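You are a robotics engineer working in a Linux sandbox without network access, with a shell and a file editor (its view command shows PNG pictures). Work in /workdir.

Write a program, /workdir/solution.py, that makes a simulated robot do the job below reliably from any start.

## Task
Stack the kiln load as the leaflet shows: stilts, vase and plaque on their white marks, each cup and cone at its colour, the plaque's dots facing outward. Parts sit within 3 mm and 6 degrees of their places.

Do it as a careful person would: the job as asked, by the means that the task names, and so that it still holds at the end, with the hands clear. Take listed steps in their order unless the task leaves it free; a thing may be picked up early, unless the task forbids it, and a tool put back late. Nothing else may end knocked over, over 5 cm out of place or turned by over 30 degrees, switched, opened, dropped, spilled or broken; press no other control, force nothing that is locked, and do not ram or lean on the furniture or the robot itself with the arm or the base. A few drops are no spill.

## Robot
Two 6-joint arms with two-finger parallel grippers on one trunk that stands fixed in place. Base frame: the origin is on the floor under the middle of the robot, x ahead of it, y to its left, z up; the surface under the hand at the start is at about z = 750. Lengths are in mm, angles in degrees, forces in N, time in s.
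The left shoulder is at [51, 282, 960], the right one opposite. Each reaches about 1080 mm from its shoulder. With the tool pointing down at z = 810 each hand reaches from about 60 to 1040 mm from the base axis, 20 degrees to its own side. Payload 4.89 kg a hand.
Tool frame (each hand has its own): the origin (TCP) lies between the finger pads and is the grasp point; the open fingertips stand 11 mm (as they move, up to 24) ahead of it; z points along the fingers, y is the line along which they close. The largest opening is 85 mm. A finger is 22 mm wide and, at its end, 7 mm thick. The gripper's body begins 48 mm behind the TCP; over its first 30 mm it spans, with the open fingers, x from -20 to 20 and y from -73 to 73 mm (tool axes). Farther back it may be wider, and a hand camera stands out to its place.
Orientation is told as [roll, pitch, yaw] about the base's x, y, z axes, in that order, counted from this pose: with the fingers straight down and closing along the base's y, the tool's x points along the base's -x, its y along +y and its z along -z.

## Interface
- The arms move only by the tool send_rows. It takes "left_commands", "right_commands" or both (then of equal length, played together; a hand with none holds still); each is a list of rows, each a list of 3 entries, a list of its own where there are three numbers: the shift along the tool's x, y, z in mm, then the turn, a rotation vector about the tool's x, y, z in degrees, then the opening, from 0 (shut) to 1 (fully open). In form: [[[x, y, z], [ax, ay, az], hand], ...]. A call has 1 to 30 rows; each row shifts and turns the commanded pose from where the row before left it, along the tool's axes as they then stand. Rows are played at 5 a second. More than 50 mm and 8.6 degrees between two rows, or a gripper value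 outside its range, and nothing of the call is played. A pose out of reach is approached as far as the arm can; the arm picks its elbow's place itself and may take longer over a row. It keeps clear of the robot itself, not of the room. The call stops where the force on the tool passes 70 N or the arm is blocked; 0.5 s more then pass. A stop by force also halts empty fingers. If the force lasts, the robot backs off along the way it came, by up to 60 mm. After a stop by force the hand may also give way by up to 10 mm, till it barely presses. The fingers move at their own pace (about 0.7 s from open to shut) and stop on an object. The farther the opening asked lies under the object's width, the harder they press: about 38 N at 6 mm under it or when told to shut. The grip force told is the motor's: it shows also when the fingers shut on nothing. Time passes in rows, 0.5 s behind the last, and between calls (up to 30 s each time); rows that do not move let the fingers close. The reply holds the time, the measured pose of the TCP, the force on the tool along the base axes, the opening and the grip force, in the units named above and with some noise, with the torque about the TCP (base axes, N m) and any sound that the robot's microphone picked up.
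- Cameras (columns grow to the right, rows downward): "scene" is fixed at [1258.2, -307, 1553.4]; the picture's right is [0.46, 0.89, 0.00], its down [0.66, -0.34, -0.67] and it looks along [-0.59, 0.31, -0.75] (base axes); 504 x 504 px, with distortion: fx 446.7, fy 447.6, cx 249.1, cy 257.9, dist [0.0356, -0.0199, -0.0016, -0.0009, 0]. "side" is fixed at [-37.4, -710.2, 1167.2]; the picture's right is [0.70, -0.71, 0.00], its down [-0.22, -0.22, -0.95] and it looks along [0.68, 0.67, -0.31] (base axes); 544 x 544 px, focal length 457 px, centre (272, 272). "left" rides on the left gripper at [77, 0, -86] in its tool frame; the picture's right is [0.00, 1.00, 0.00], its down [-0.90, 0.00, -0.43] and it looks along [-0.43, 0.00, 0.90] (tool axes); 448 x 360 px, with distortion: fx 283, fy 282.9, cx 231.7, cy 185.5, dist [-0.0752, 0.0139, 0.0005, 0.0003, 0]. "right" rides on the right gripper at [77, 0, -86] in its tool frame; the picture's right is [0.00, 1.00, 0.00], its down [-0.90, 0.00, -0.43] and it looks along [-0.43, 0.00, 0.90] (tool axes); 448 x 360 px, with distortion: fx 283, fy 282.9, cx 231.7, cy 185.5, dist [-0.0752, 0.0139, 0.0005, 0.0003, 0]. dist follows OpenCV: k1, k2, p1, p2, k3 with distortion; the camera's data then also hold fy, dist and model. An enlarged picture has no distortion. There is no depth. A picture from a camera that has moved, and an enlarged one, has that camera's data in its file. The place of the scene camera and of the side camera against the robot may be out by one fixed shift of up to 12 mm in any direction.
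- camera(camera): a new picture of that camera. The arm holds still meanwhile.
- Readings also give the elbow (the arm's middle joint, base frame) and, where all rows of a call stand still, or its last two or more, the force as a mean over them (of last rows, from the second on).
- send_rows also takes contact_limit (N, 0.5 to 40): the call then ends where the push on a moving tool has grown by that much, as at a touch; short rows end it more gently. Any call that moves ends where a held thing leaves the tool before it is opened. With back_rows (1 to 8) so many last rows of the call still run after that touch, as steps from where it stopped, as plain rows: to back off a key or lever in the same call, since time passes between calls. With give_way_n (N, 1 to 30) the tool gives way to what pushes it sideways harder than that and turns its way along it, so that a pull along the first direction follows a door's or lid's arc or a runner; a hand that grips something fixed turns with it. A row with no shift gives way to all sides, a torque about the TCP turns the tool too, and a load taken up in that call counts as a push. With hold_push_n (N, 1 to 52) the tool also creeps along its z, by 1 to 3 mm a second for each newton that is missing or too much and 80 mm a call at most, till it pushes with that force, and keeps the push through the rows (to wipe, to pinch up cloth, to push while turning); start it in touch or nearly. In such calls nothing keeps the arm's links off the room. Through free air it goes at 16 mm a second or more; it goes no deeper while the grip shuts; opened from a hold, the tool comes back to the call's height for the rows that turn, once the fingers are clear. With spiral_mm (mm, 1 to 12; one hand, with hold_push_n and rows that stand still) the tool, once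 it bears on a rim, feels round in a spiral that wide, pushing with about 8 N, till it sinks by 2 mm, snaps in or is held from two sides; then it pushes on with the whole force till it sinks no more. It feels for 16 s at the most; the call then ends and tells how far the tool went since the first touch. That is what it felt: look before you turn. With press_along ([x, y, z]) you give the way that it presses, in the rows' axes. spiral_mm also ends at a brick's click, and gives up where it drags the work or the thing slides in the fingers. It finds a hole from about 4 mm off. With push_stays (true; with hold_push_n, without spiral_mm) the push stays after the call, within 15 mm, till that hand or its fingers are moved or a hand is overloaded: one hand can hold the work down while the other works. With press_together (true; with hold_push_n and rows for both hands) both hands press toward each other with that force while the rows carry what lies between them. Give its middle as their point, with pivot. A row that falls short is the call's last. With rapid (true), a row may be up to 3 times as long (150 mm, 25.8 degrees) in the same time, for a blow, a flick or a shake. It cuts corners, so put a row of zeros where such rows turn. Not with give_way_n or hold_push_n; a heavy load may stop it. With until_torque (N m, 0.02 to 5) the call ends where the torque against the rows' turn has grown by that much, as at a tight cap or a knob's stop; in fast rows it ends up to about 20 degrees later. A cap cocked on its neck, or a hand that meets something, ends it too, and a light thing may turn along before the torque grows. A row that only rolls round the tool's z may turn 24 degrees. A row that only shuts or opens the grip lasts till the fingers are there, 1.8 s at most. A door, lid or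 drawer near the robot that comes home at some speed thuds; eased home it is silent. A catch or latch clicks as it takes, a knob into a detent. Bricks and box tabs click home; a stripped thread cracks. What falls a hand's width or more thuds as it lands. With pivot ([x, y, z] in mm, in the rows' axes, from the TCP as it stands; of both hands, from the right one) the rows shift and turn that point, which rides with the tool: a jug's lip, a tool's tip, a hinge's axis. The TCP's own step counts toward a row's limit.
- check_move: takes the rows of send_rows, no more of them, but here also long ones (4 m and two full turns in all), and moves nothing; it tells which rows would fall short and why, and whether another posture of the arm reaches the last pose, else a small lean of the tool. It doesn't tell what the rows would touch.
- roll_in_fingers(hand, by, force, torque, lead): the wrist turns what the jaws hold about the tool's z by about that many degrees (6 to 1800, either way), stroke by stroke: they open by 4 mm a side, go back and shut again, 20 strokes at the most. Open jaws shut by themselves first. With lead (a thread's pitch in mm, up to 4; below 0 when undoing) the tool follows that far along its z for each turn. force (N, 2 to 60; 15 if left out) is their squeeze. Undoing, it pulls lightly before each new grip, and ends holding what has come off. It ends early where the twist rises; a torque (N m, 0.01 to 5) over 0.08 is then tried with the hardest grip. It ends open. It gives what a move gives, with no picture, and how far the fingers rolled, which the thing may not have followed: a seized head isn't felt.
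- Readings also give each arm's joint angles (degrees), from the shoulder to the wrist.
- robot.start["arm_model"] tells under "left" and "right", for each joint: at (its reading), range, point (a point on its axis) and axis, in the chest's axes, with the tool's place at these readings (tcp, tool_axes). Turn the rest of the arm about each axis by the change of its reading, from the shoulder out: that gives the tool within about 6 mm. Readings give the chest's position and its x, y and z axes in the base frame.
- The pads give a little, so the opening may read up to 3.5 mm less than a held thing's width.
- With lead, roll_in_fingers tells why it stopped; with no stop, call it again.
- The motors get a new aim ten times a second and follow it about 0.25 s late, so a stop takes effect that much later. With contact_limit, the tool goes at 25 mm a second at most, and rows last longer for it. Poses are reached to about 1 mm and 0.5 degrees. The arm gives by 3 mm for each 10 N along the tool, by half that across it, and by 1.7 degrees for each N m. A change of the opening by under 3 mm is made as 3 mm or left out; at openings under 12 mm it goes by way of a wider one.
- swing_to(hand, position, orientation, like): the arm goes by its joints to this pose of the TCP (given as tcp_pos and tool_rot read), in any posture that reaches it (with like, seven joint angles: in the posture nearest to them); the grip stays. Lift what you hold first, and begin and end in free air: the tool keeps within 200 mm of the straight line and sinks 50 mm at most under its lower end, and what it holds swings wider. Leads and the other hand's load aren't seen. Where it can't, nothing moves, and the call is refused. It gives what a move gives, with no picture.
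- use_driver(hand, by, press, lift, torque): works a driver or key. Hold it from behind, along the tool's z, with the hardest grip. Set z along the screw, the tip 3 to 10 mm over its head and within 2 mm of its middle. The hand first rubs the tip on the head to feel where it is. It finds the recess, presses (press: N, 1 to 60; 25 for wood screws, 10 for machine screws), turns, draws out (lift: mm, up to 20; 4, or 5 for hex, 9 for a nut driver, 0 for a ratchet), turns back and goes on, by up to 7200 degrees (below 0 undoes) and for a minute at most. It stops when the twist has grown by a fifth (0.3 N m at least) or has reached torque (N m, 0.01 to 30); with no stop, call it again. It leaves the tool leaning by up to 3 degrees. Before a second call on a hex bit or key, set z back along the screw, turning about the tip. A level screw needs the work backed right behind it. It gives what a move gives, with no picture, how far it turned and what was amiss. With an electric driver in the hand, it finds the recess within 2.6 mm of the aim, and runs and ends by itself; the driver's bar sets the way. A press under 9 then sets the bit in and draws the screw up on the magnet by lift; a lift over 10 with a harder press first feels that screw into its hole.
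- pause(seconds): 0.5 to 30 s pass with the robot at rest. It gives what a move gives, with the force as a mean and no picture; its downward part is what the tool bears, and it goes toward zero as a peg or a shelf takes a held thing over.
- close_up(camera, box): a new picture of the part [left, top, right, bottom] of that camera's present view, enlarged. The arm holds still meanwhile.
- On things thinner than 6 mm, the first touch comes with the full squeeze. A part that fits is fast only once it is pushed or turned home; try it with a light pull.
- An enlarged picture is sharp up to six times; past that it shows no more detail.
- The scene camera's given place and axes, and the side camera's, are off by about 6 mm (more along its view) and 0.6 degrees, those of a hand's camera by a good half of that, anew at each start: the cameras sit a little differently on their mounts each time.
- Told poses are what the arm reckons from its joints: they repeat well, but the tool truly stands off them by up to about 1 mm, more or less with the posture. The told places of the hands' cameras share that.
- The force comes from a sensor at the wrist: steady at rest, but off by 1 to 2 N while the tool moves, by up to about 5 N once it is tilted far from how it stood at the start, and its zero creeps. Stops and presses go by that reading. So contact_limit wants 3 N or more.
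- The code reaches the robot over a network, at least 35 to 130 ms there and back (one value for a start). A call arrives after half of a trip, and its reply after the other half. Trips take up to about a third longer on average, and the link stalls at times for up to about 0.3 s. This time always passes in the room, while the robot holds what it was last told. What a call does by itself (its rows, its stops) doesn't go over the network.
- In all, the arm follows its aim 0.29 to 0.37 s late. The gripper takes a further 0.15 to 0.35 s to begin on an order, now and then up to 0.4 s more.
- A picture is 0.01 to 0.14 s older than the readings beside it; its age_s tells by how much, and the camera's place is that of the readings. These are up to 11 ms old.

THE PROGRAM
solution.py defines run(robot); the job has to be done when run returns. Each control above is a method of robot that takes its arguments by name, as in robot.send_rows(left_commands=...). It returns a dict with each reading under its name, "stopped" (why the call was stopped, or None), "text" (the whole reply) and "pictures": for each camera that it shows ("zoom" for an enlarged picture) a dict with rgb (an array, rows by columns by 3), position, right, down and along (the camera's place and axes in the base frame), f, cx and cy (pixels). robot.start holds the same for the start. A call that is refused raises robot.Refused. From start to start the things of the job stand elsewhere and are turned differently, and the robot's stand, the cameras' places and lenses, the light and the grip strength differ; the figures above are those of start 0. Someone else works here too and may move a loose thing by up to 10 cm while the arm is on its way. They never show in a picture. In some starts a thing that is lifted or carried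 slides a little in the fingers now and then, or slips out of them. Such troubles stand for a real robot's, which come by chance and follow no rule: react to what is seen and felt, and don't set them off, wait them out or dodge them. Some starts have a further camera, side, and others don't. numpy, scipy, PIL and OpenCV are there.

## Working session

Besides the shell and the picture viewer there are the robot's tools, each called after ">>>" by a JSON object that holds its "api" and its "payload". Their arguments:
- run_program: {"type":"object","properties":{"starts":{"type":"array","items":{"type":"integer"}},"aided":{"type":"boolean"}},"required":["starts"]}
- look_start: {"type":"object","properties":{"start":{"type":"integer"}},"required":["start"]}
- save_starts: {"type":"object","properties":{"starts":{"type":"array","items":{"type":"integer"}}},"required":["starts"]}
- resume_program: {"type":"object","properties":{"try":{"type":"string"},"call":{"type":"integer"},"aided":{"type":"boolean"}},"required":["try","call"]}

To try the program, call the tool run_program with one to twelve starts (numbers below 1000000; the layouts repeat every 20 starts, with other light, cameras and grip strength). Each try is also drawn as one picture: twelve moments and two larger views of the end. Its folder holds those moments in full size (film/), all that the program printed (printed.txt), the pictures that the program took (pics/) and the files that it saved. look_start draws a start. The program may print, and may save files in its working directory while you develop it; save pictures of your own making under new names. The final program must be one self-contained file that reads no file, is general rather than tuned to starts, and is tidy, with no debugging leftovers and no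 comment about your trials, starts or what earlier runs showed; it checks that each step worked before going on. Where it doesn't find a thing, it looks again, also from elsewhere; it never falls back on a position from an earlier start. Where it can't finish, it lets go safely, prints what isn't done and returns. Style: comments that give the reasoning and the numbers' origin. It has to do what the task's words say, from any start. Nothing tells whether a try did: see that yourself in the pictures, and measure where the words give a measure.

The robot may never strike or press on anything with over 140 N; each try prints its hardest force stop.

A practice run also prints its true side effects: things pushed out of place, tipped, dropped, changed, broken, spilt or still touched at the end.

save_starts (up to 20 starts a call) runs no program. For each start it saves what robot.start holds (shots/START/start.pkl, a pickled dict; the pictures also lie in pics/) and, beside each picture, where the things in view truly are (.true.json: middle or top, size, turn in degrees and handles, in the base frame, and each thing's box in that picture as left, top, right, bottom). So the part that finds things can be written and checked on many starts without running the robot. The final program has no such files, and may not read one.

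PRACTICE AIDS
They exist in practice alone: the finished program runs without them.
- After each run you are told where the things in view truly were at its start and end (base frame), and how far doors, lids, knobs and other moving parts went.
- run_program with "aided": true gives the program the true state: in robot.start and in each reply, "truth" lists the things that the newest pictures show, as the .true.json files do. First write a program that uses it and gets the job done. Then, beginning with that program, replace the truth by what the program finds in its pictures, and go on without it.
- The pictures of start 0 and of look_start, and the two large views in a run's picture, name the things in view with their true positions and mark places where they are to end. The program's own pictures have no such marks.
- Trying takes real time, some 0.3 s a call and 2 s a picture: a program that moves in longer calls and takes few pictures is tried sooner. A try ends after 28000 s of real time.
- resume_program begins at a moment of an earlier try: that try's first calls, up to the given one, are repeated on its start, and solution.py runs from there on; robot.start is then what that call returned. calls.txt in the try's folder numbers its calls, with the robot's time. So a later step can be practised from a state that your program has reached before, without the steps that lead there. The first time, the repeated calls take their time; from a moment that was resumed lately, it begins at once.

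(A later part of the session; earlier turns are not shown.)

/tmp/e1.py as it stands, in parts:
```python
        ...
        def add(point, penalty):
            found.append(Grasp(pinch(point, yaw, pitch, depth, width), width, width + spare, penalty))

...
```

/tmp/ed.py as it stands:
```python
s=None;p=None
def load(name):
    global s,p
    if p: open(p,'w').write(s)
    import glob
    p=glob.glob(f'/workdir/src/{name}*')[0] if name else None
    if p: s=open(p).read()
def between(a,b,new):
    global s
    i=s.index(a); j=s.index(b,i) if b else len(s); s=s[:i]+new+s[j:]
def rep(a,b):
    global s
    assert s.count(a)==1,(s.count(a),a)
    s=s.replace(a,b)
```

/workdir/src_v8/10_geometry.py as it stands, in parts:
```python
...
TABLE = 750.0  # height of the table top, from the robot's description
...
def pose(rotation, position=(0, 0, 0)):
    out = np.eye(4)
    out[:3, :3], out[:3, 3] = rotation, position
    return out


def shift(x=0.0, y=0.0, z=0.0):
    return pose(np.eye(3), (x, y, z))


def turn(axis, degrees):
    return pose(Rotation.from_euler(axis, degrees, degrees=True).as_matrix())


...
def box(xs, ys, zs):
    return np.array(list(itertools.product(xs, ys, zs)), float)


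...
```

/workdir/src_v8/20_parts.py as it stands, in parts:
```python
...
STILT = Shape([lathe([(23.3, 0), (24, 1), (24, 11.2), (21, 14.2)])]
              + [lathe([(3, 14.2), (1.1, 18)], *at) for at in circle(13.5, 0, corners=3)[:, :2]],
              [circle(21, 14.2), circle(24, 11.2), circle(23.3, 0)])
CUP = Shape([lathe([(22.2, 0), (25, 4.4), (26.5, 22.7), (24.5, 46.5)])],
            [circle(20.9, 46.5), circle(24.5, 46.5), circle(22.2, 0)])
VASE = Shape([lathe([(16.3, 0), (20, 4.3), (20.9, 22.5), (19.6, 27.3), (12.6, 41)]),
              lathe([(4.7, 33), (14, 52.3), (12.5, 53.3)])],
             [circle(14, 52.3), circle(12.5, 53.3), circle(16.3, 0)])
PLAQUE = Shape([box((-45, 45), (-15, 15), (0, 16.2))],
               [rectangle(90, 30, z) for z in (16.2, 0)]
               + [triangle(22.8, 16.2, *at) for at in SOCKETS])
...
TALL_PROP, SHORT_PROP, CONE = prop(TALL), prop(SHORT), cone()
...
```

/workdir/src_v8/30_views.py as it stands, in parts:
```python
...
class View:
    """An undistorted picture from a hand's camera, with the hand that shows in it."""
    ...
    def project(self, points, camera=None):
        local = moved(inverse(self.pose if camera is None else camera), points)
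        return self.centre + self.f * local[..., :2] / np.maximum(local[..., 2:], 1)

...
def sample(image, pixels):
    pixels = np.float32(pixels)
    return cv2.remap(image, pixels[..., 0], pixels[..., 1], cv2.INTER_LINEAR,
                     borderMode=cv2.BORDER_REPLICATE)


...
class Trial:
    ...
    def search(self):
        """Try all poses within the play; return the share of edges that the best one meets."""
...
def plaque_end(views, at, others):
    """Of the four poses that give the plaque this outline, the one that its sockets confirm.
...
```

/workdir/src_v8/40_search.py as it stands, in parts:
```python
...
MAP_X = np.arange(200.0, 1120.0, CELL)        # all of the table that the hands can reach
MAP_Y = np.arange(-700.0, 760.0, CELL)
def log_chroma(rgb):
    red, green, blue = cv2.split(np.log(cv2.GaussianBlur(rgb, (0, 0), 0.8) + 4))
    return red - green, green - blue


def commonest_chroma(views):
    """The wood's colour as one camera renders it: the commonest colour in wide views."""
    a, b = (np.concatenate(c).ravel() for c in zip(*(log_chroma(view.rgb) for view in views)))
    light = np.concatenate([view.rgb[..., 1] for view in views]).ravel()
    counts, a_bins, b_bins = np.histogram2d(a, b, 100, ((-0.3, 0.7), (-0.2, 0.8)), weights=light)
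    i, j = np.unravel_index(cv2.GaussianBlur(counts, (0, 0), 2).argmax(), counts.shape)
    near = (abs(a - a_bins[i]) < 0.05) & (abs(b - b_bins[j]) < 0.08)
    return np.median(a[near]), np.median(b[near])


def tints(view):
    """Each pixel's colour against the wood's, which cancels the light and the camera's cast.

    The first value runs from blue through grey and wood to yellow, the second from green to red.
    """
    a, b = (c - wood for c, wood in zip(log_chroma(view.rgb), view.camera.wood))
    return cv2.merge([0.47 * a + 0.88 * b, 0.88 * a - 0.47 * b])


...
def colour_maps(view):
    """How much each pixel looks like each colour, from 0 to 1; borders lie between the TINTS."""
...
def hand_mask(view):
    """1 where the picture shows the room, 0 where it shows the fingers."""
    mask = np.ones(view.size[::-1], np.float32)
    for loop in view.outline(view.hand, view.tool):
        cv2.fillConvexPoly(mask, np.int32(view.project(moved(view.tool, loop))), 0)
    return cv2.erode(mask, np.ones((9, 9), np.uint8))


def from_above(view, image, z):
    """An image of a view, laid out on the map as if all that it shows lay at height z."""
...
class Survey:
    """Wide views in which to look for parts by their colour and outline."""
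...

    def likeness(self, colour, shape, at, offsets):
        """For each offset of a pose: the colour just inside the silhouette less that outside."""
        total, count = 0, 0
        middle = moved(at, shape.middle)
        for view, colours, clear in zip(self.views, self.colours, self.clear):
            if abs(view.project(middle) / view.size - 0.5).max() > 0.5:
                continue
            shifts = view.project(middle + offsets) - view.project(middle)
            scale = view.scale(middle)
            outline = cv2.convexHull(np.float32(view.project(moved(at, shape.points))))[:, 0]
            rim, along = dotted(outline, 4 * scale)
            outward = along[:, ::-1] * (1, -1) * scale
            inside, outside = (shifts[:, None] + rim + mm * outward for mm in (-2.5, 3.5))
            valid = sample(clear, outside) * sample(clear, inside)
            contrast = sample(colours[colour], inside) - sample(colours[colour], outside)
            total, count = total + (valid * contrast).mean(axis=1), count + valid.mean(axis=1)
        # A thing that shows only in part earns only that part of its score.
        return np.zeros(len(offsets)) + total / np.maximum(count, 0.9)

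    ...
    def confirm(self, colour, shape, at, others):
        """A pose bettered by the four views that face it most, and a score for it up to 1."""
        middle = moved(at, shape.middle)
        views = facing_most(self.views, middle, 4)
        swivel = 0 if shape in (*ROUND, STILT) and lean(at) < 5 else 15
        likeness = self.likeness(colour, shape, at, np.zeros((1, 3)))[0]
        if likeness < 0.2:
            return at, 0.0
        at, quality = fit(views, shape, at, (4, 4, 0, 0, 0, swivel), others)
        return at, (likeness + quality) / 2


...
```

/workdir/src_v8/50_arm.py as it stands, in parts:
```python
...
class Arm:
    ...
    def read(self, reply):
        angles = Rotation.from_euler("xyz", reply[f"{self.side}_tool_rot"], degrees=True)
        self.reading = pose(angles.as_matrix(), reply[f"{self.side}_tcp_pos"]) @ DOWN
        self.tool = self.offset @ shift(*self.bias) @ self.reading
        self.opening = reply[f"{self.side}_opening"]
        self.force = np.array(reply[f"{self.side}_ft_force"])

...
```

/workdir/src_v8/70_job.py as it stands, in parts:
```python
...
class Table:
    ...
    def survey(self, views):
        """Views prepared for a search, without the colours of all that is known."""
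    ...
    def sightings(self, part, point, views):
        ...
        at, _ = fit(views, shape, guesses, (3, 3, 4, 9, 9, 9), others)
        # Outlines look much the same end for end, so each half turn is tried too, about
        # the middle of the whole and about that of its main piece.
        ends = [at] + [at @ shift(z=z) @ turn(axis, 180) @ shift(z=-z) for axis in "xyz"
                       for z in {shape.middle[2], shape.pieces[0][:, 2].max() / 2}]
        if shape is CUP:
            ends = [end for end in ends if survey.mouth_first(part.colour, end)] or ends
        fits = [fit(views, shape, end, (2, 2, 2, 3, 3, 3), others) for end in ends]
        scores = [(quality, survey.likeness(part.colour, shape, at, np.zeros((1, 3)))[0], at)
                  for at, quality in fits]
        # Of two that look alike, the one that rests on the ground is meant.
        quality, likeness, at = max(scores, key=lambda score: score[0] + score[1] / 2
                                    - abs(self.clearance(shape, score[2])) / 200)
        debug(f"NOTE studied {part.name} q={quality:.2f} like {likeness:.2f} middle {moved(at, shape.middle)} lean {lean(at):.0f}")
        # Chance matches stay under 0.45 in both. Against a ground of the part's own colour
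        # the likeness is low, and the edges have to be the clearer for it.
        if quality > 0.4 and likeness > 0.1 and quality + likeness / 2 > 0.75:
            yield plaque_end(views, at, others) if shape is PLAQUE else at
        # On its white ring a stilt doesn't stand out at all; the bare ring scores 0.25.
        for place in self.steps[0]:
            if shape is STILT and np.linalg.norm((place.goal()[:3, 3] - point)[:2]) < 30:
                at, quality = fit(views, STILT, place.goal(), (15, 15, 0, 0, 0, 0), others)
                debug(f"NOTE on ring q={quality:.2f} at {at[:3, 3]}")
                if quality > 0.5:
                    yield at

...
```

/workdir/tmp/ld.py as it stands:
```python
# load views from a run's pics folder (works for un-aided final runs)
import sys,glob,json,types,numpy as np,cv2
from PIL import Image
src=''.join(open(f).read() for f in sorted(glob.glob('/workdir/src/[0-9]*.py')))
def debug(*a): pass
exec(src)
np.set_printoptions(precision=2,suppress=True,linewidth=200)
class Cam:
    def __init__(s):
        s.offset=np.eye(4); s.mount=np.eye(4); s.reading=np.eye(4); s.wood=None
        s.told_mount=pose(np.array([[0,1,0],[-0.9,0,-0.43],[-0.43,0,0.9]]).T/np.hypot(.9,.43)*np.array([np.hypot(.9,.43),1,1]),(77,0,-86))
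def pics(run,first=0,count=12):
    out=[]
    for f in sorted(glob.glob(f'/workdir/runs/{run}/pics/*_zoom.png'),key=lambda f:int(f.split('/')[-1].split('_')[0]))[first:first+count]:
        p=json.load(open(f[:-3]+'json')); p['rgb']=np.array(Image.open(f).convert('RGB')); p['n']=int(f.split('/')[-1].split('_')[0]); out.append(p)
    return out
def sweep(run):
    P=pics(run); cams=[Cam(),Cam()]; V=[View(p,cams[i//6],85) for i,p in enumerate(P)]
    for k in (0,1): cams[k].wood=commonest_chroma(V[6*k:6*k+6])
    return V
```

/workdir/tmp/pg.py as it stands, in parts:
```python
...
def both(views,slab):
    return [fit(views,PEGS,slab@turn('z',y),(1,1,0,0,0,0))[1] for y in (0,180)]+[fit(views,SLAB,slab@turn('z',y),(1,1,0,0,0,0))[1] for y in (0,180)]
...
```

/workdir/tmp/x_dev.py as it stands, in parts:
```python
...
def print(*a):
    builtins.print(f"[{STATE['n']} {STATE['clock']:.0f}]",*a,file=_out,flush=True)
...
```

View /workdir/tmp/o.png

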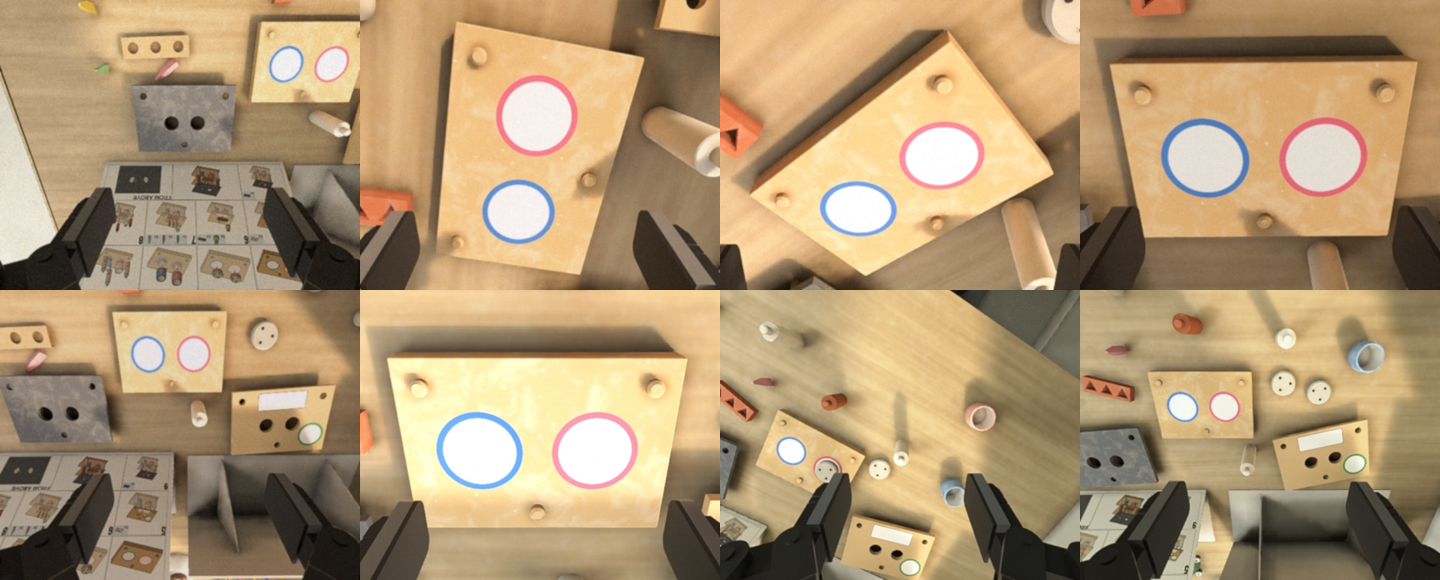

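```bash
cd /workdir/tmp && sed -n 1,25p ../runs/039_start310/log.txt | cut -c1-200; grep -n "leads" ../runs/039_start310/log.txt | cut -c1-230; cat > ld2.py <<'EOF'
from ld import *
import pickle
def loadsome(d,keep):
    cams={'left':Cam(),'right':Cam()}; V=[]
    for e in pickle.load(open(f'/workdir/runs/{d}/log.pkl','rb')):
        for k in ('mount','offset','told_mount','wood'):
            if k in e: setattr(cams[e['side']],k,e[k])
        if not keep(e): continue
        t=e['told']; p=dict(rgb=e['rgb'],f=e['f'],cx=e['c'][0],cy=e['c'][1],right=t[:3,0],down=t[:3,1],along=t[:3,2],position=t[:3,3])
        v=View(p,cams[e['side']],e['opening']); v.tag=e['tag']; v.side=e['side']; v.e=e; V.append(v)
    return V
def grid(ims,cols,w=340):
    h=w*360//448; W=Image.new('RGB',(w*cols,h*((len(ims)+cols-1)//cols)))
    for i,im in enumerate(ims): W.paste(Image.fromarray(np.uint8(np.clip(im,0,255))).convert('RGB').resize((w,h)),(w*(i%cols),h*(i//cols)))
    W.save('/workdir/tmp/o.png')
EOF
python3 - <<'EOF'
from ld2 import *
A=loadsome('039_start310',lambda e:e['tag']=='circle_around' and 53<=e['n']<=58)[-3:]
B=loadsome('039_start307',lambda e:e['tag']=='circle_around' and 53<=e['n']<=58)[-1:]
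ims=[v.rgb for v in A+B]+[255*np.dstack([colour_maps(v)[c] for c in ('terracotta','pale','pink')]) for v in A+B]
grid(ims,4)
for v in A+B: print(v.camera.wood)
EOF
```

```text
[26 36] found slab 0.80
[38 62]    aligned [ 76.8   0.2 -85.6  -0.6   0.7  -0.2]
[38 62] right camera calibrated; its views agree within 0.3 mm
[51 90]    aligned [ 76.9  -0.  -85.8   0.3  -0.2  -1. ]
[51 90] left camera calibrated; its views agree within 0.2 mm
[51 90] found shelf 0.85 at [831. 324. 772.]
[51 90] found cover 0.79 at [ 804. -135.  772.]
[51 90] found rack 0.60 at [ 669. -190.  750.]
[51 90] found short prop 0.85 at [ 497. -157.  750.]
[51 90] found pink cup 0.84 at [408. 388. 750.]
[51 90] found short prop 0.82 at [477.  11. 750.]
[51 90] found tall prop 0.82 at [639. 452. 750.]
[51 90] found yellow cone 0.82 at [ 610. -296.  750.]
[51 90] found short prop 0.79 at [ 555. -317.  750.]
[51 90] found blue cup 0.77 at [759. 558. 750.]
[51 90] found stilt 0.76 at [576. 353. 750.]
[51 90] found stilt 0.75 at [668. 275. 750.]
[51 90] found plaque 0.75 at [556.  33. 750.]
[51 90] found tall prop 0.67 at [551. 203. 750.]
[51 90] found green cone 0.66 at [ 706. -288.  750.]
[51 90] found tall prop 0.61 at [805. 153. 750.]
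[51 90] found vase 0.59 at [ 558. -227.  750.]
[51 90]    leads [(0.19, array([ 709., -171.,  757.])), (0.19, array([ 712., -172.,  757.]))]
[58 126] NOTE studied pink cone q=0.89 like 0.09 middle [ 711.6 -170.2  756.9] lean 90
[58 126] stilt
23:[51 90]    leads [(0.19, array([ 709., -171.,  757.])), (0.19, array([ 712., -172.,  757.]))]
224:[330 630]    leads [(0.3, array([698.,  75., 891.])), (0.29, array([699.,  73., 891.])), (0.26, array([697.,  75., 891.])), (0.26, array([699.,  74., 891.]))]
237:[368 701]    leads [(0.2, array([699.,  78., 891.])), (0.18, array([700.,  79., 891.])), (0.17, array([221., 236., 777.])), (0.14, array([220., 204., 777.]))]
251:[412 784]    leads [(0.24, array([ 709., -170.,  757.])), (0.23, array([ 709., -169.,  757.])), (0.15, array([634., 103., 871.]))]
265:[456 870]    leads [(0.28, array([697.,  75., 891.])), (0.28, array([698.,  74., 891.])), (0.28, array([698.,  73., 891.])), (0.28, array([699.,  74., 891.]))]
278:[494 940]    leads [(0.19, array([221., 252., 777.])), (0.19, array([239., 305., 777.])), (0.17, array([697.,  78., 891.])), (0.16, array([240., 302., 777.]))]
291:[529 997]    leads [(0.24, array([ 709., -171.,  757.])), (0.23, array([ 710., -170.,  757.])), (0.16, array([634., 103., 871.]))]
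305:[573 1083]    leads [(0.3, array([699.,  73., 891.])), (0.26, array([698.,  72., 891.])), (0.25, array([699.,  74., 891.])), (0.25, array([697.,  73., 891.]))]
(np.float32(0.036997557), np.float32(0.08714175))
(np.float32(0.036997557), np.float32(0.08714175))
(np.float32(0.036997557), np.float32(0.08714175))
(np.float32(0.13243389), np.float32(0.24790478))
```

View /workdir/tmp/o.png

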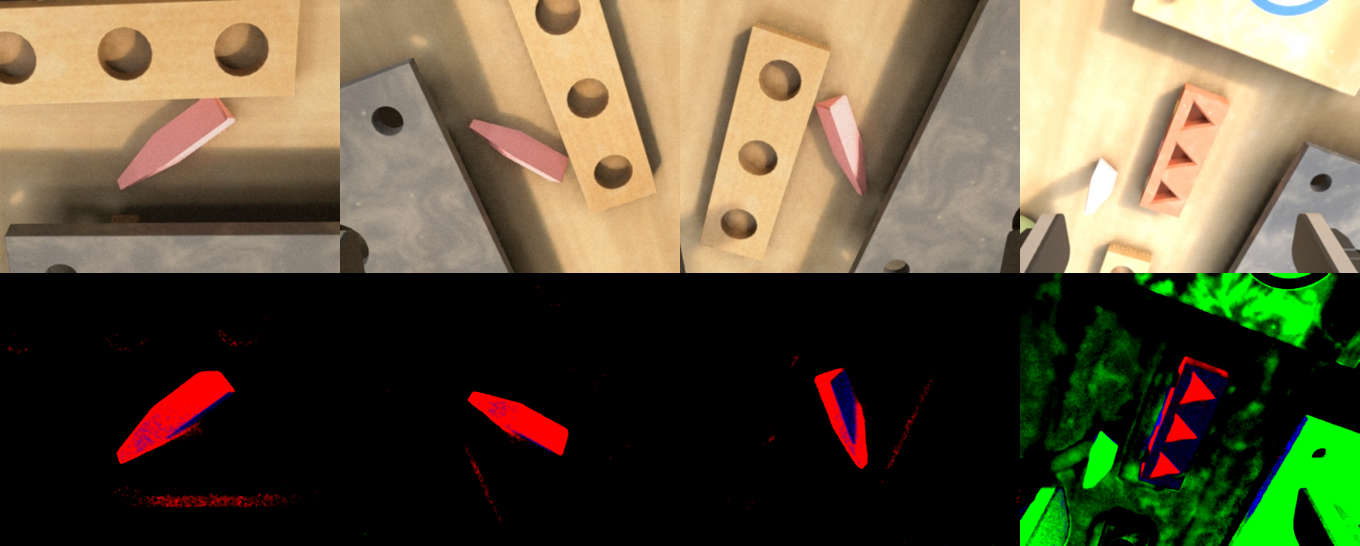

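```bash
cd /workdir/tmp && cat > sw.py <<'EOF'
# cache of first sweeps with the calibrated cameras and the truth
from ld2 import *
import os
cv2.setNumThreads(1)
runs=[r for r in sorted(os.listdir('/workdir/runs'),reverse=True) if r[:3].isdigit() and int(r[:3])>=22 and os.path.exists(f'/workdir/runs/{r}/log.pkl')]
done=set(); os.makedirs('sw',exist_ok=True)
for r in runs:
    n=int(r.split('start')[1])
    if n in done: continue
    L=pickle.load(open(f'/workdir/runs/{r}/log.pkl','rb'))
    if len(L)<24 or L[0]['tag']!='sweep' or not L[0]['truth']: continue
    done.add(n)
    if os.path.exists(f'sw/{n}.pkl'): continue
    pickle.dump(L[:24],open(f'sw/{n}.pkl','wb'))
print(len(done),sorted(done))
EOF
python3 sw.py; cat >> ld2.py <<'EOF'
def cached(n):
    cams={'left':Cam(),'right':Cam()}; V=[]
    for e in pickle.load(open(f'/workdir/tmp/sw/{n}.pkl','rb')):
        for k in ('mount','offset','told_mount','wood'): setattr(cams[e['side']],k,e[k])
        t=e['told']; p=dict(rgb=e['rgb'],f=e['f'],cx=e['c'][0],cy=e['c'][1],right=t[:3,0],down=t[:3,1],along=t[:3,2],position=t[:3,3])
        v=View(p,cams[e['side']],e['opening']); v.tag=e['tag']; v.side=e['side']; v.e=e; V.append(v)
    return V
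CACHED=sorted(int(f.split('/')[-1][:-4]) for f in glob.glob('/workdir/tmp/sw/*.pkl'))
EOF
python3 - <<'EOF'
from ld2 import *
for n in CACHED:
    V=cached(n); out=[]; big=0
    for S in (V[:6],V[6:12]):
        C=[];per=[]
        for v in S:
            m=(from_above(v,hand_mask(v),TABLE)>.99)&(abs(MAP_Y)<450)[:,None]&(abs(MAP_X-620)<220)
            c=from_above(v,cv2.merge(log_chroma(v.rgb)),TABLE)[m]; C.append(c); per.append(np.median(c,axis=0))
        C=np.vstack(C); med=np.median(C,axis=0); old=np.array(S[0].camera.wood)
        q=np.percentile(C,[25,75],axis=0)
        out.append(f"old {old} med {med} iqr {q[1]-q[0]} views {np.ptp(per,axis=0)}"); big=max(big,abs(old-med).max(),(q[1]-q[0]).max()/2)
    if big>0.035: print(n,' | '.join(out))
EOF
```

```text
71 [0, 1, 2, 3, 4, 5, 6, 7, 8, 9, 10, 11, 12, 13, 14, 15, 16, 17, 18, 19, 35, 36, 39, 108, 111, 113, 114, 115, 116, 117, 118, 119, 120, 121, 122, 123, 124, 125, 126, 127, 128, 129, 130, 131, 132, 133, 134, 135, 136, 137, 138, 139, 140, 141, 142, 143, 144, 145, 146, 218, 307, 310, 311, 322, 323, 325, 342, 362, 369, 375, 383]
128 old [0.12 0.27] med [0.11 0.25] iqr [0.02 0.05] views [0.   0.01] | old [0.18 0.3 ] med [0.18 0.3 ] iqr [0.09 0.04] views [0.06 0.03]
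218 old [0.19 0.32] med [0.19 0.31] iqr [0.03 0.07] views [0.01 0.02] | old [0.21 0.32] med [0.21 0.33] iqr [0.05 0.07] views [0.06 0.05]
307 old [0.12 0.26] med [0.11 0.25] iqr [0.05 0.05] views [0.01 0.01] | old [0.13 0.25] med [0.12 0.24] iqr [0.1  0.06] views [0.06 0.04]
310 old [0.19 0.31] med [0.19 0.31] iqr [0.05 0.05] views [0.02 0.02] | old [0.04 0.09] med [0.16 0.3 ] iqr [0.04 0.07] views [0.01 0.03]
311 old [0.15 0.28] med [0.15 0.28] iqr [0.04 0.04] views [0.02 0.04] | old [0.09 0.24] med [0.11 0.29] iqr [0.05 0.07] views [0.01 0.01]
```

```bash
cd /workdir && python3 - <<'EOF'
exec(open('/tmp/ed.py').read())
load('40')
between('def commonest_chroma','def tints','''def wood_chroma(views):
    """The wood's colour as one camera renders it: the table under the hand is mostly bare."""
    under = [view.project(box(range(-150, 151, 5), range(-150, 151, 5), [0])
                          + (*view.pose[:2, 3], TABLE)) for view in views]
    return np.median(np.hstack([sample(cv2.merge(log_chroma(view.rgb)), pixels[None])
                                for view, pixels in zip(views, under)]), axis=(0, 1))


''')
load('70')
rep('commonest_chroma','wood_chroma')
load(None)
EOF
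cd tmp; sed -i 's/commonest_chroma/wood_chroma/' ld.py; cat > col.py <<'EOF'
from ld2 import *
cv2.setNumThreads(1)
K={'tall':(TALL_PROP,'pale'),'short':(SHORT_PROP,'terracotta'),'stilt':(STILT,'pale'),'pink cup':(CUP,'pink'),'blue cup':(CUP,'blue'),'vase':(VASE,'green'),'plaque':(PLAQUE,'terracotta'),'yellow':(CONE,'yellow'),'pink wit':(CONE,'pink')}
def truths(V):
    T={}
    for v in V[:12]:
        for t in v.e['truth']: T[t['name'],*np.round(np.array(t['centre'])/20)]=t
    for t in T.values():
        k=[k for k in K if k in t['name']]
        if not k or t['tilt']>5: continue
        shape,c=K[k[0]]; at=shift(*t['centre'])@turn('z',t['yaw'])@shift(*-shape.middle)
        yield k[0],shape,c,at
if __name__=='__main__':
  R=[]
  for n in CACHED:
    V=cached(n)
    for S in (V[:6],V[6:12]):
        old=np.array(S[0].camera.wood); S[0].camera.wood=wood_chroma(S)
        if abs(old-S[0].camera.wood).max()>0.025: print(n,old,S[0].camera.wood)
    s=Survey(V[:12]); off=box((-2,0,2),(-2,0,2),[0])
    for k,shape,c,at in truths(V):
        L={cc:s.likeness(cc,shape,at,off).max() for cc in ('pale','terracotta','pink','blue','green','yellow')}
        own=L.pop(c); r=max(L,key=L.get); R.append((own,L[r],n,k,r))
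  for k in K: print(k,np.percentile([r[0] for r in R if r[3]==k],[0,2,10,50]))
  for r in sorted(R,key=lambda r:r[0]-r[1])[:25]: print('%.2f %.2f'%r[:2],*r[2:])
EOF
python3 col.py
```

```text
310 [0.04 0.09] [0.16 0.3 ]
tall [0.29 0.38 0.49 0.66]
short [0.69 0.79 0.85 0.92]
stilt [0.65 0.78 0.82 0.87]
pink cup [0.8  0.83 0.87 0.93]
blue cup [0.31 0.42 0.56 0.69]
vase [0.67 0.71 0.88 0.98]
plaque [0.5  0.61 0.82 0.89]
yellow [0.59 0.62 0.72 0.83]
pink wit [0.51 0.53 0.61 0.87]
0.31 0.63 383 blue cup pale
0.40 0.47 307 blue cup pale
0.45 0.51 14 blue cup pale
0.50 0.42 311 blue cup pale
0.54 0.41 114 blue cup pale
0.66 0.50 10 blue cup pale
0.55 0.39 0 blue cup pale
0.59 0.42 136 blue cup pale
0.51 0.30 138 pink wit terracotta
0.51 0.28 11 blue cup pale
0.65 0.42 126 blue cup pale
0.56 0.33 36 pink wit terracotta
0.56 0.33 128 blue cup pale
0.67 0.44 39 blue cup pale
0.55 0.29 218 pink wit terracotta
0.57 0.29 36 blue cup pale
0.53 0.26 375 pink wit pale
0.53 0.25 307 pink wit pale
0.58 0.30 1 pink wit pale
0.66 0.37 119 blue cup pale
0.29 0.00 19 tall terracotta
0.29 0.00 39 tall terracotta
0.60 0.30 18 pink wit terracotta
0.68 0.38 18 blue cup pale
0.61 0.32 134 blue cup pale
```

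```bash
cd /workdir && grep -H "NOTE studied" runs/0{2[2-9],3}*/log.txt | sed 's/runs\///; s/\/log.txt//' | python3 -c "
import sys,re
R=[]
for l in sys.stdin:
    m=re.search(r'q=([\d.]+) like ([-\d.]+)',l)
    if m: R.append((float(m[1]),float(m[2]),l.strip()))
print(len(R))
for q,k,l in sorted(R,reverse=True):
    if q>0.5 and k<0.3: print(re.sub(' +',' ',l.replace('NOTE studied','')))
"; ls tmp/*.py | tr '\n' ' '; cat tmp/reg*.py | head -60
```

```text
325
025_start15:[501 943] yellow cone q=0.92 like 0.11 middle [635.2 29.8 896.2] lean 22
039_start310:[58 126] pink cone q=0.89 like 0.09 middle [ 711.6 -170.2 756.9] lean 90
039_start310:[535 1011] pink cone q=0.89 like 0.08 middle [ 711.4 -170.3 757.4] lean 90
039_start307:[58 131] plaque q=0.85 like 0.22 middle [ 687.6 -176. 758.8] lean 180
025_start19:[71 161] tall prop q=0.82 like 0.20 middle [965.2 74. 800.2] lean 0
023_start19:[553 1178] tall prop q=0.82 like 0.19 middle [965.1 74.5 800. ] lean 0
023_start19:[231 460] tall prop q=0.81 like 0.20 middle [965.2 74.4 799.9] lean 0
026_start39:[57 110] tall prop q=0.80 like 0.29 middle [965.3 73.9 800.5] lean 0
023_start19:[295 605] tall prop q=0.80 like 0.21 middle [965.3 74.5 800.1] lean 0
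023_start19:[65 150] tall prop q=0.80 like 0.20 middle [965.2 74.3 800.1] lean 0
024_start19:[71 165] tall prop q=0.80 like 0.19 middle [965.3 74.2 800.2] lean 0
026_start19:[71 164] tall prop q=0.80 like 0.17 middle [965.3 74.3 800.3] lean 0
023_start19:[611 1310] tall prop q=0.79 like 0.21 middle [965.5 74.5 799.5] lean 0
023_start19:[669 1442] tall prop q=0.79 like 0.20 middle [965.2 74.5 800.1] lean 0
030_start139:[65 138] tall prop q=0.77 like 0.29 middle [964.7 73.7 800.4] lean 0
028_start108:[57 117] tall prop q=0.75 like 0.24 middle [872.1 55. 800.5] lean 0
029_start123:[189 375] stilt q=0.67 like 0.08 middle [794.9 -35.7 779.1] lean 0
024_start16:[136 266] stilt q=0.66 like -0.01 middle [798.3 -43. 779.3] lean 0
024_start16:[467 994] stilt q=0.65 like -0.05 middle [725. 344.5 789.4] lean 175
025_start16:[123 221] stilt q=0.64 like -0.01 middle [723.7 344.2 789.4] lean 175
039_start310:[418 799] pink cone q=0.63 like 0.08 middle [ 711.6 -170.7 758.2] lean 92
024_start16:[519 1109] stilt q=0.63 like -0.04 middle [725. 344.3 789.3] lean 175
024_start16:[403 850] stilt q=0.63 like -0.05 middle [724.9 345. 789.3] lean 174
024_start16:[577 1239] stilt q=0.62 like -0.03 middle [725.2 344.3 788.9] lean 177
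024_start16:[227 448] stilt q=0.62 like -0.05 middle [725. 344.8 789.2] lean 175
024_start16:[233 465] stilt q=0.61 like 0.01 middle [724.5 343.7 789. ] lean 175
024_start16:[175 340] stilt q=0.61 like -0.04 middle [725.2 344.4 789.2] lean 174
024_start16:[123 226] stilt q=0.61 like -0.04 middle [725. 344.4 789.7] lean 174
039_start310:[542 1032] pink cone q=0.59 like 0.12 middle [646.9 100.8 856.7] lean 20
024_start16:[239 479] stilt q=0.56 like 0.21 middle [606. 431.8 785.5] lean 178
039_start310:[425 820] pink cone q=0.54 like 0.16 middle [646.7 97.1 856.1] lean 19
tmp/a1.py tmp/a2.py tmp/a3.py tmp/a4.py tmp/bundle.py tmp/col.py tmp/dev.py tmp/fa.py tmp/final_033.py tmp/final_a.py tmp/io0.py tmp/ld.py tmp/ld2.py tmp/lib0.py tmp/lim.py tmp/lim2.py tmp/mc.py tmp/mc2.py tmp/mklay.py tmp/mont.py tmp/p1.py tmp/p2.py tmp/p3.py tmp/p4.py tmp/pb.py tmp/pc.py tmp/pg.py tmp/pg2.py tmp/pg3.py tmp/q1.py tmp/q2.py tmp/q3.py tmp/q4.py tmp/q5.py tmp/q6.py tmp/q7.py tmp/q8.py tmp/refit.py tmp/reg.py tmp/reg2.py tmp/rm.py tmp/rm2.py tmp/rm3.py tmp/s.py tmp/sl.py tmp/st.py tmp/sum.py tmp/sw.py tmp/t1.py tmp/t2.py tmp/t3.py tmp/t4.py tmp/t5.py tmp/t6.py tmp/t7.py tmp/t8.py tmp/truth.py tmp/v.py tmp/w1.py tmp/w2.py tmp/w3.py tmp/w4.py tmp/w5.py tmp/w6.py tmp/x_cone.py tmp/x_data.py tmp/x_dev.py tmp/x_drop.py tmp/x_lying.py tmp/x_read.py tmp/x_truth.py tmp/x_way.py from q2 import *
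cv2.setNumThreads(1)
part_no=int(sys.argv[1]); out=[]
runs=[d for d in sorted(glob.glob('/workdir/runs/02[0-8]_start*')) if glob.glob(d+'/log.pkl')][part_no::2]
for d in runs:
    items=[(m[2],int(m[1])) for l in open(d+'/log.txt') if (m:=re.match(r'\[(\d+) \d+\] NOTE studied (.*) q=([\d\.]+)',l)) and float(m[3])>0.5 and 'cone' not in m[2]]
    if not items: continue
    run=d.split('/')[-1]; V,c=loadlog(run)
    for name,n in items:
      try:
        vs=[v for v in V if v.tag=='circle_around' and n-5<=v.e['n']<=n][-3:]
        nxt=[v for v in V if v.e['fits'] and v.e['n']>n]; prev=[v for v in V if v.e['fits'] and v.e['n']<n]
        f=(nxt[0] if nxt else prev[-1]).e['fits'][-1]
        shape=[p for p in Table().parts if p.name==name][0].shape
        A=sum(np.eye(3)-np.outer(d_,d_) for d_ in [ray(v) for v in vs]); b=sum((np.eye(3)-np.outer(ray(v),ray(v)))@v.pose[:3,3] for v in vs); point=np.linalg.solve(A,b)
        key={'tall prop':'tall','short prop':'short'}.get(name,name)
        tr=min((t for t in vs[0].e['truth'] if key in t['name']),key=lambda t:np.linalg.norm(t['centre']-point))
        if np.linalg.norm((tr['centre']-point)[:2])>45: continue
        O=[o for o in f['others']+[(f['shape'],f['at'])] if o[0] and not(globals()[o[0]] is shape and (np.linalg.norm(o[1][:2,3]-point[:2])<70 or shape in(VASE,PLAQUE)))]
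        job=job_from(O,int(run.split('start')[1])); T=job.table
        for pl,col in zip(T.cups,('pink','blue')): pl.colour=col
        part=[p for p in T.parts if p.name==name][0]; views=vs
        survey,others=T.survey(views),T.bodies()
        tilts=[np.eye(4)]+[turn(axis,angle) for axis in "xy" for angle in(-18,18)]
        foot=*point[:2],max(T.ground(point[:2])-32,TABLE)
        found=survey.guesses(part.colour,shape,all_around(shape,sum(RESTS[shape],[]),tilts),foot,18,range(0,37,6))
        guesses=[at for rank,(_,at) in enumerate(found) if rank<30 or lean(at)<1]
        at,_=fit(views,shape,guesses,(3,3,4,9,9,9),others)
        ends=[at]+[at@shift(z=z)@turn(axis,180)@shift(z=-z) for axis in "xyz" for z in {shape.middle[2],shape.pieces[0][:,2].max()/2}]
        C=[]
        for end in ends:
            at,q=fit(views,shape,end,(2,2,2,3,3,3),others)
            C.append(dict(at=at,q=q,like=survey.likeness(part.colour,shape,at,np.zeros((1,3)))[0],clear=T.clearance(shape,at),n=sum(len(Edges(v,shape,at,others,1).points) for v in views),lean=lean(at),mid=moved(at,shape.middle)))
        out.append(dict(run=run,n=n,name=name,tr=tr,C=C))
      except Exception as e: print(run,n,name,repr(e))
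    pickle.dump(out,open(f'reg{part_no}.pkl','wb'))
import pickle,numpy as np
D=pickle.load(open('reg0.pkl','rb'))+pickle.load(open('reg1.pkl','rb'))
print(len(D))
for d in D:
    C=d['C']; nm=max(c['n'] for c in C)
    if 'cup' in d['name'] or ('tall' in d['name'] and d['tr']['tilt']<1 and d['n']<300): continue
    s=[]
    for rule in (lambda c:c['q'],lambda c:(c['q']-0.45)*c['n']/nm):
        sc=lambda c:rule(c)+c['like']/2-abs(c['clear'])/200
        b=max(C,key=sc); o=[c for c in C if c['at'][:3,2]@b['at'][:3,2]<0]; r=max(o,key=sc) if o else b
        s.append(f"{b['lean']:4.0f} ax{np.degrees(np.arctan2(b['at'][1,2],b['at'][0,2])):5.0f} m{sc(b)-sc(r):.2f} q{b['q']:.2f}/{r['q']:.2f} n{b['n']}/{r['n']}")
    print(d['run'],d['n'],d['name'],'true',d['tr']['tilt'],'|',' | '.join(s))
```

```bash
cd /workdir && python3 - <<'EOF'
exec(open('/tmp/ed.py').read())
load('70')
between('        # Chance matches stay under 0.45 in both.','            yield plaque_end(views','''        # Chance matches stay under 0.7 in this sum. In glare, or against a ground of the
        # part's own colour, the likeness is low, and the edges have to be the clearer for it.
        if quality > 0.4 and quality + likeness / 2 > 0.75 and all(
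                survey.likeness(other.colour, shape, at)[0] <= likeness
                for other in self.parts if other.shape is shape and other.at is None):
''')
rep("survey.likeness(part.colour, shape, at, np.zeros((1, 3)))[0], at)\n                  for at, quality in fits]","survey.likeness(part.colour, shape, at)[0], at)\n                  for at, quality in fits]")
load('40')
rep("def likeness(self, colour, shape, at, offsets):","def likeness(self, colour, shape, at, offsets=((0, 0, 0),)):")
rep("self.likeness(colour, shape, at, np.zeros((1, 3)))[0]","self.likeness(colour, shape, at)[0]")
load(None)
EOF
cd tmp; python3 - <<'EOF'
from ld import *
R=[]
for n in range(300,400):
    for side in ('left','right'):
        im=np.float32(Image.open(f'/workdir/shots/{n}/pics/000_{side}.png').convert('RGB')); g=im.mean(axis=2)
        top=im[:200]; noise=np.median(abs(g-cv2.GaussianBlur(g,(0,0),1.5))[:200])
        # sharpness on the fingers' outline
        gr=np.hypot(cv2.Sobel(cv2.GaussianBlur(g,(0,0),.6),-1,1,0),cv2.Sobel(cv2.GaussianBlur(g,(0,0),.6),-1,0,1)); g2=cv2.GaussianBlur(g,(0,0),2.5); gr2=np.hypot(cv2.Sobel(g2,-1,1,0),cv2.Sobel(g2,-1,0,1))
        m=gr>np.percentile(gr,99.5)
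        a,b=(np.median(c[:200]) for c in log_chroma(im))
        R.append((n,np.median(top[...,1]),(im.max(axis=2)>250).mean(),noise/np.median(top[...,1])*100,np.median(gr[m]/gr2[m]),a,b))
R=np.array(R)
for k,name in enumerate(['n','bright','sat','noise','sharp','a','b']):
    if k:
        o=R[R[:,k].argsort()]; print(name,'median %.2f'%np.median(R[:,k]),'low',[(int(r[0]),round(float(r[k]),2)) for r in o[:4]],'high',[(int(r[0]),round(float(r[k]),2)) for r in o[-5:]])
EOF
```

```text
bright median 150.00 low [(310, 99.0), (362, 109.0), (385, 118.0), (377, 118.0)] high [(382, 193.0), (335, 196.0), (387, 198.0), (307, 211.0), (356, 253.0)]
sat median 0.00 low [(300, 0.0), (301, 0.0), (306, 0.0), (315, 0.0)] high [(387, 0.14), (364, 0.14), (384, 0.18), (307, 0.34), (356, 0.52)]
noise median 0.65 low [(356, 0.28), (398, 0.37), (355, 0.39), (314, 0.4)] high [(329, 1.1), (337, 1.11), (324, 1.13), (357, 1.15), (350, 1.23)]
sharp median 2.51 low [(343, 1.96), (356, 1.97), (384, 1.98), (322, 2.0)] high [(361, 3.63), (318, 3.95), (319, 4.01), (373, 4.58), (389, 5.12)]
a median 0.13 low [(361, -0.01), (356, 0.0), (343, 0.03), (341, 0.04)] high [(310, 0.19), (337, 0.2), (310, 0.2), (369, 0.2), (333, 0.2)]
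b median 0.28 low [(335, 0.15), (341, 0.18), (343, 0.18), (338, 0.18)] high [(350, 0.37), (395, 0.37), (399, 0.38), (394, 0.38), (371, 0.38)]
```

```bash
cd /workdir && ls && cat build.sh final.sh && ./build.sh tmp/x_dev.py && cp tmp/x_dev.py solution.py 2>/dev/null; wc -l solution.py src/*; head -30 solution.py
```

```text
build.sh
final.sh
pics
runs
shots
solution.py
src
src_v1
src_v2
src_v3
src_v4
src_v5
src_v6
src_v7
src_v8
start0
tmp
#!/bin/bash
# usage: build.sh [extra files...]  -> solution.py
cd /workdir; cat src/[0-9]*.py "$@" > solution.py; python3 -m py_compile solution.py && wc -l solution.py; rm -rf __pycache__
#!/bin/bash
# builds the final solution.py: src without the debug statements
cd /workdir; cat src/[0-9]*.py > /tmp/all.py
python3 - <<'PY'
import ast
src=open('/tmp/all.py').read(); lines=src.split('\n'); drop=set()
for n in ast.walk(ast.parse(src)):
    if isinstance(n,ast.Expr) and isinstance(n.value,ast.Call) and getattr(n.value.func,'id','')=='debug':
        drop|=set(range(n.lineno-1,n.end_lineno))
out='\n'.join(l for i,l in enumerate(lines) if i not in drop).replace('TROUBLE ','')
ast.parse(out); open('solution.py','w').write(out)
print(len(out.split('\n')),'lines; long:',[i+1 for i,l in enumerate(out.split('\n')) if len(l)>100])
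# unused names
t=ast.parse(out)
for f in ast.walk(t):
    if isinstance(f,ast.FunctionDef):
        st={n.id for n in ast.walk(f) if isinstance(n,ast.Name) and isinstance(n.ctx,ast.Store)}|{a.arg for a in f.args.args}
        ld={n.id for n in ast.walk(f) if isinstance(n,ast.Name) and isinstance(n.ctx,ast.Load)}
        if st-ld-{'_','self'}: print('unused in',f.name,st-ld-{'_','self'})
used={n.id for n in ast.walk(t) if isinstance(n,ast.Name) and isinstance(n.ctx,ast.Load)}|{n.attr for n in ast.walk(t) if isinstance(n,ast.Attribute) and isinstance(n.ctx,ast.Load)}
defs={f.name for f in ast.walk(t) if isinstance(f,(ast.FunctionDef,ast.ClassDef))}|{n.attr for n in ast.walk(t) if isinstance(n,ast.Attribute) and isinstance(n.ctx,ast.Store)}|{n.id for s in t.body if isinstance(s,ast.Assign) for n in ast.walk(s) if isinstance(n,ast.Name) and isinstance(n.ctx,ast.Store)}
print('never used:',defs-used-{'__init__'})
PY
2083 solution.py
    53 solution.py
   147 src/10_geometry.py
   110 src/20_parts.py
   255 src/30_views.py
   249 src/40_search.py
   196 src/50_arm.py
   149 src/60_plan.py
   924 src/70_job.py
  2083 total

# ---- dev logging ----
import pickle, time, sys, traceback, builtins
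LOG=[]; SEEN_T={}; STATE=dict(truth=[],clock=0,n=0)
_out=open('log.txt','w')
def print(*a):
    builtins.print(f"[{STATE['n']} {STATE['clock']:.0f}]",*a,file=_out,flush=True)
debug=print
class Spy:
    def __init__(s,r): s._r=r; s.start=r.start; s.Refused=r.Refused; STATE['truth']=r.start.get('truth',[])
    def __getattr__(s,n):
        f=getattr(s._r,n)
        def g(**k):
            rep=f(**k); STATE['n']+=1; STATE['clock']=rep.get('clock',STATE['clock'])
            if 'truth' in rep:
                STATE['truth']=rep['truth']
                for t in rep['truth']:
                    old=SEEN_T.setdefault(t['name'],[]); c=np.array(t['centre'])
                    if not any(np.linalg.norm(c-o['centre'])<2.5 and abs(t.get('tilt',0)-o.get('tilt',0))<2 for o in old):
                        if STATE['n']>30: print('      TRUE',t['name'],t['centre'],'yaw',t.get('yaw'),'tilt',t.get('tilt'))
                        old.append(t)
            if rep.get('stopped') and 'contact_limit' not in k or 'sound' in rep['text'].lower() or 'spiral_mm' in k:
                print('      REPLY',n,rep.get('stopped'),{a:b for a,b in rep.items() if not a.startswith(('left_','right_','chest','pict','truth','text','clock','stopped'))},rep['text'][:200].replace('\n',' | '))
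            elif rep.get('stopped') and 'as much as was asked' not in rep['stopped']: print('      stop:',rep['stopped'])
            return rep
        return g
_look=Arm.look
def look(self,points=None):
    v=_look(self,points)
    LOG.append(dict(tag=sys._getframe(1).f_code.co_name,n=STATE['n'],side=self.side,rgb=np.uint8(v.rgb),f=v.f,c=v.centre,told=v.told,tool=v.tool,opening=self.opening,mount=self.mount,wood=self.wood,truth=STATE['truth'],fits=[]))
```

```bash
cd /workdir && ./build.sh tmp/x_dev.py && tail -25 solution.py && cp -r src src_v9
```

```text
2083 solution.py
    v=_look(self,points)
    LOG.append(dict(tag=sys._getframe(1).f_code.co_name,n=STATE['n'],side=self.side,rgb=np.uint8(v.rgb),f=v.f,c=v.centre,told=v.told,tool=v.tool,opening=self.opening,mount=self.mount,wood=self.wood,truth=STATE['truth'],fits=[]))
    v.log=LOG[-1]
    return v
Arm.look=look
_fit=fit
NAMES={v:k for k,v in list(globals().items()) if isinstance(v,Shape)}
def fit(views,shape,guess,play,others=(),frame=None,**k):
    r=_fit(views,shape,guess,play,others,frame,**k)
    if len(views)==1 and sys._getframe(1).f_code.co_name not in('calibrate',):
        views[0].log['fits'].append(dict(shape=NAMES.get(shape),guess=np.reshape(guess,(-1,4,4))[0],play=play,frame=frame,at=r[0],q=r[1],others=[(NAMES.get(s),a) for s,a in others]))
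    return r
KEYS=[('stilt','stilt'),('tall','tall'),('short','short'),('cup','cup'),('cone','witness'),('vase','vase'),('plaque','plaque'),('shelf','shelf'),('cover','cover')]
def run(robot):
    np.set_printoptions(precision=1,suppress=True,linewidth=200)
    job=Job(Spy(robot)); t0=time.process_time()
    try: job.run()
    except Exception:
        print(traceback.format_exc()); builtins.print('CRASH',traceback.format_exc()[-300:])
    finally:
        for e in LOG:
            a=job.arms[e['side']=='right']; e['mount']=a.mount; e['offset']=a.offset; e['told_mount']=a.told_mount; e['wood']=a.wood
        pickle.dump(LOG,open('log.pkl','wb')); pickle.dump(STATE['truth'],open('end.pkl','wb'))
        print('cpu',time.process_time()-t0)
        builtins.print('placed',17-len(job.table.loose()))
```

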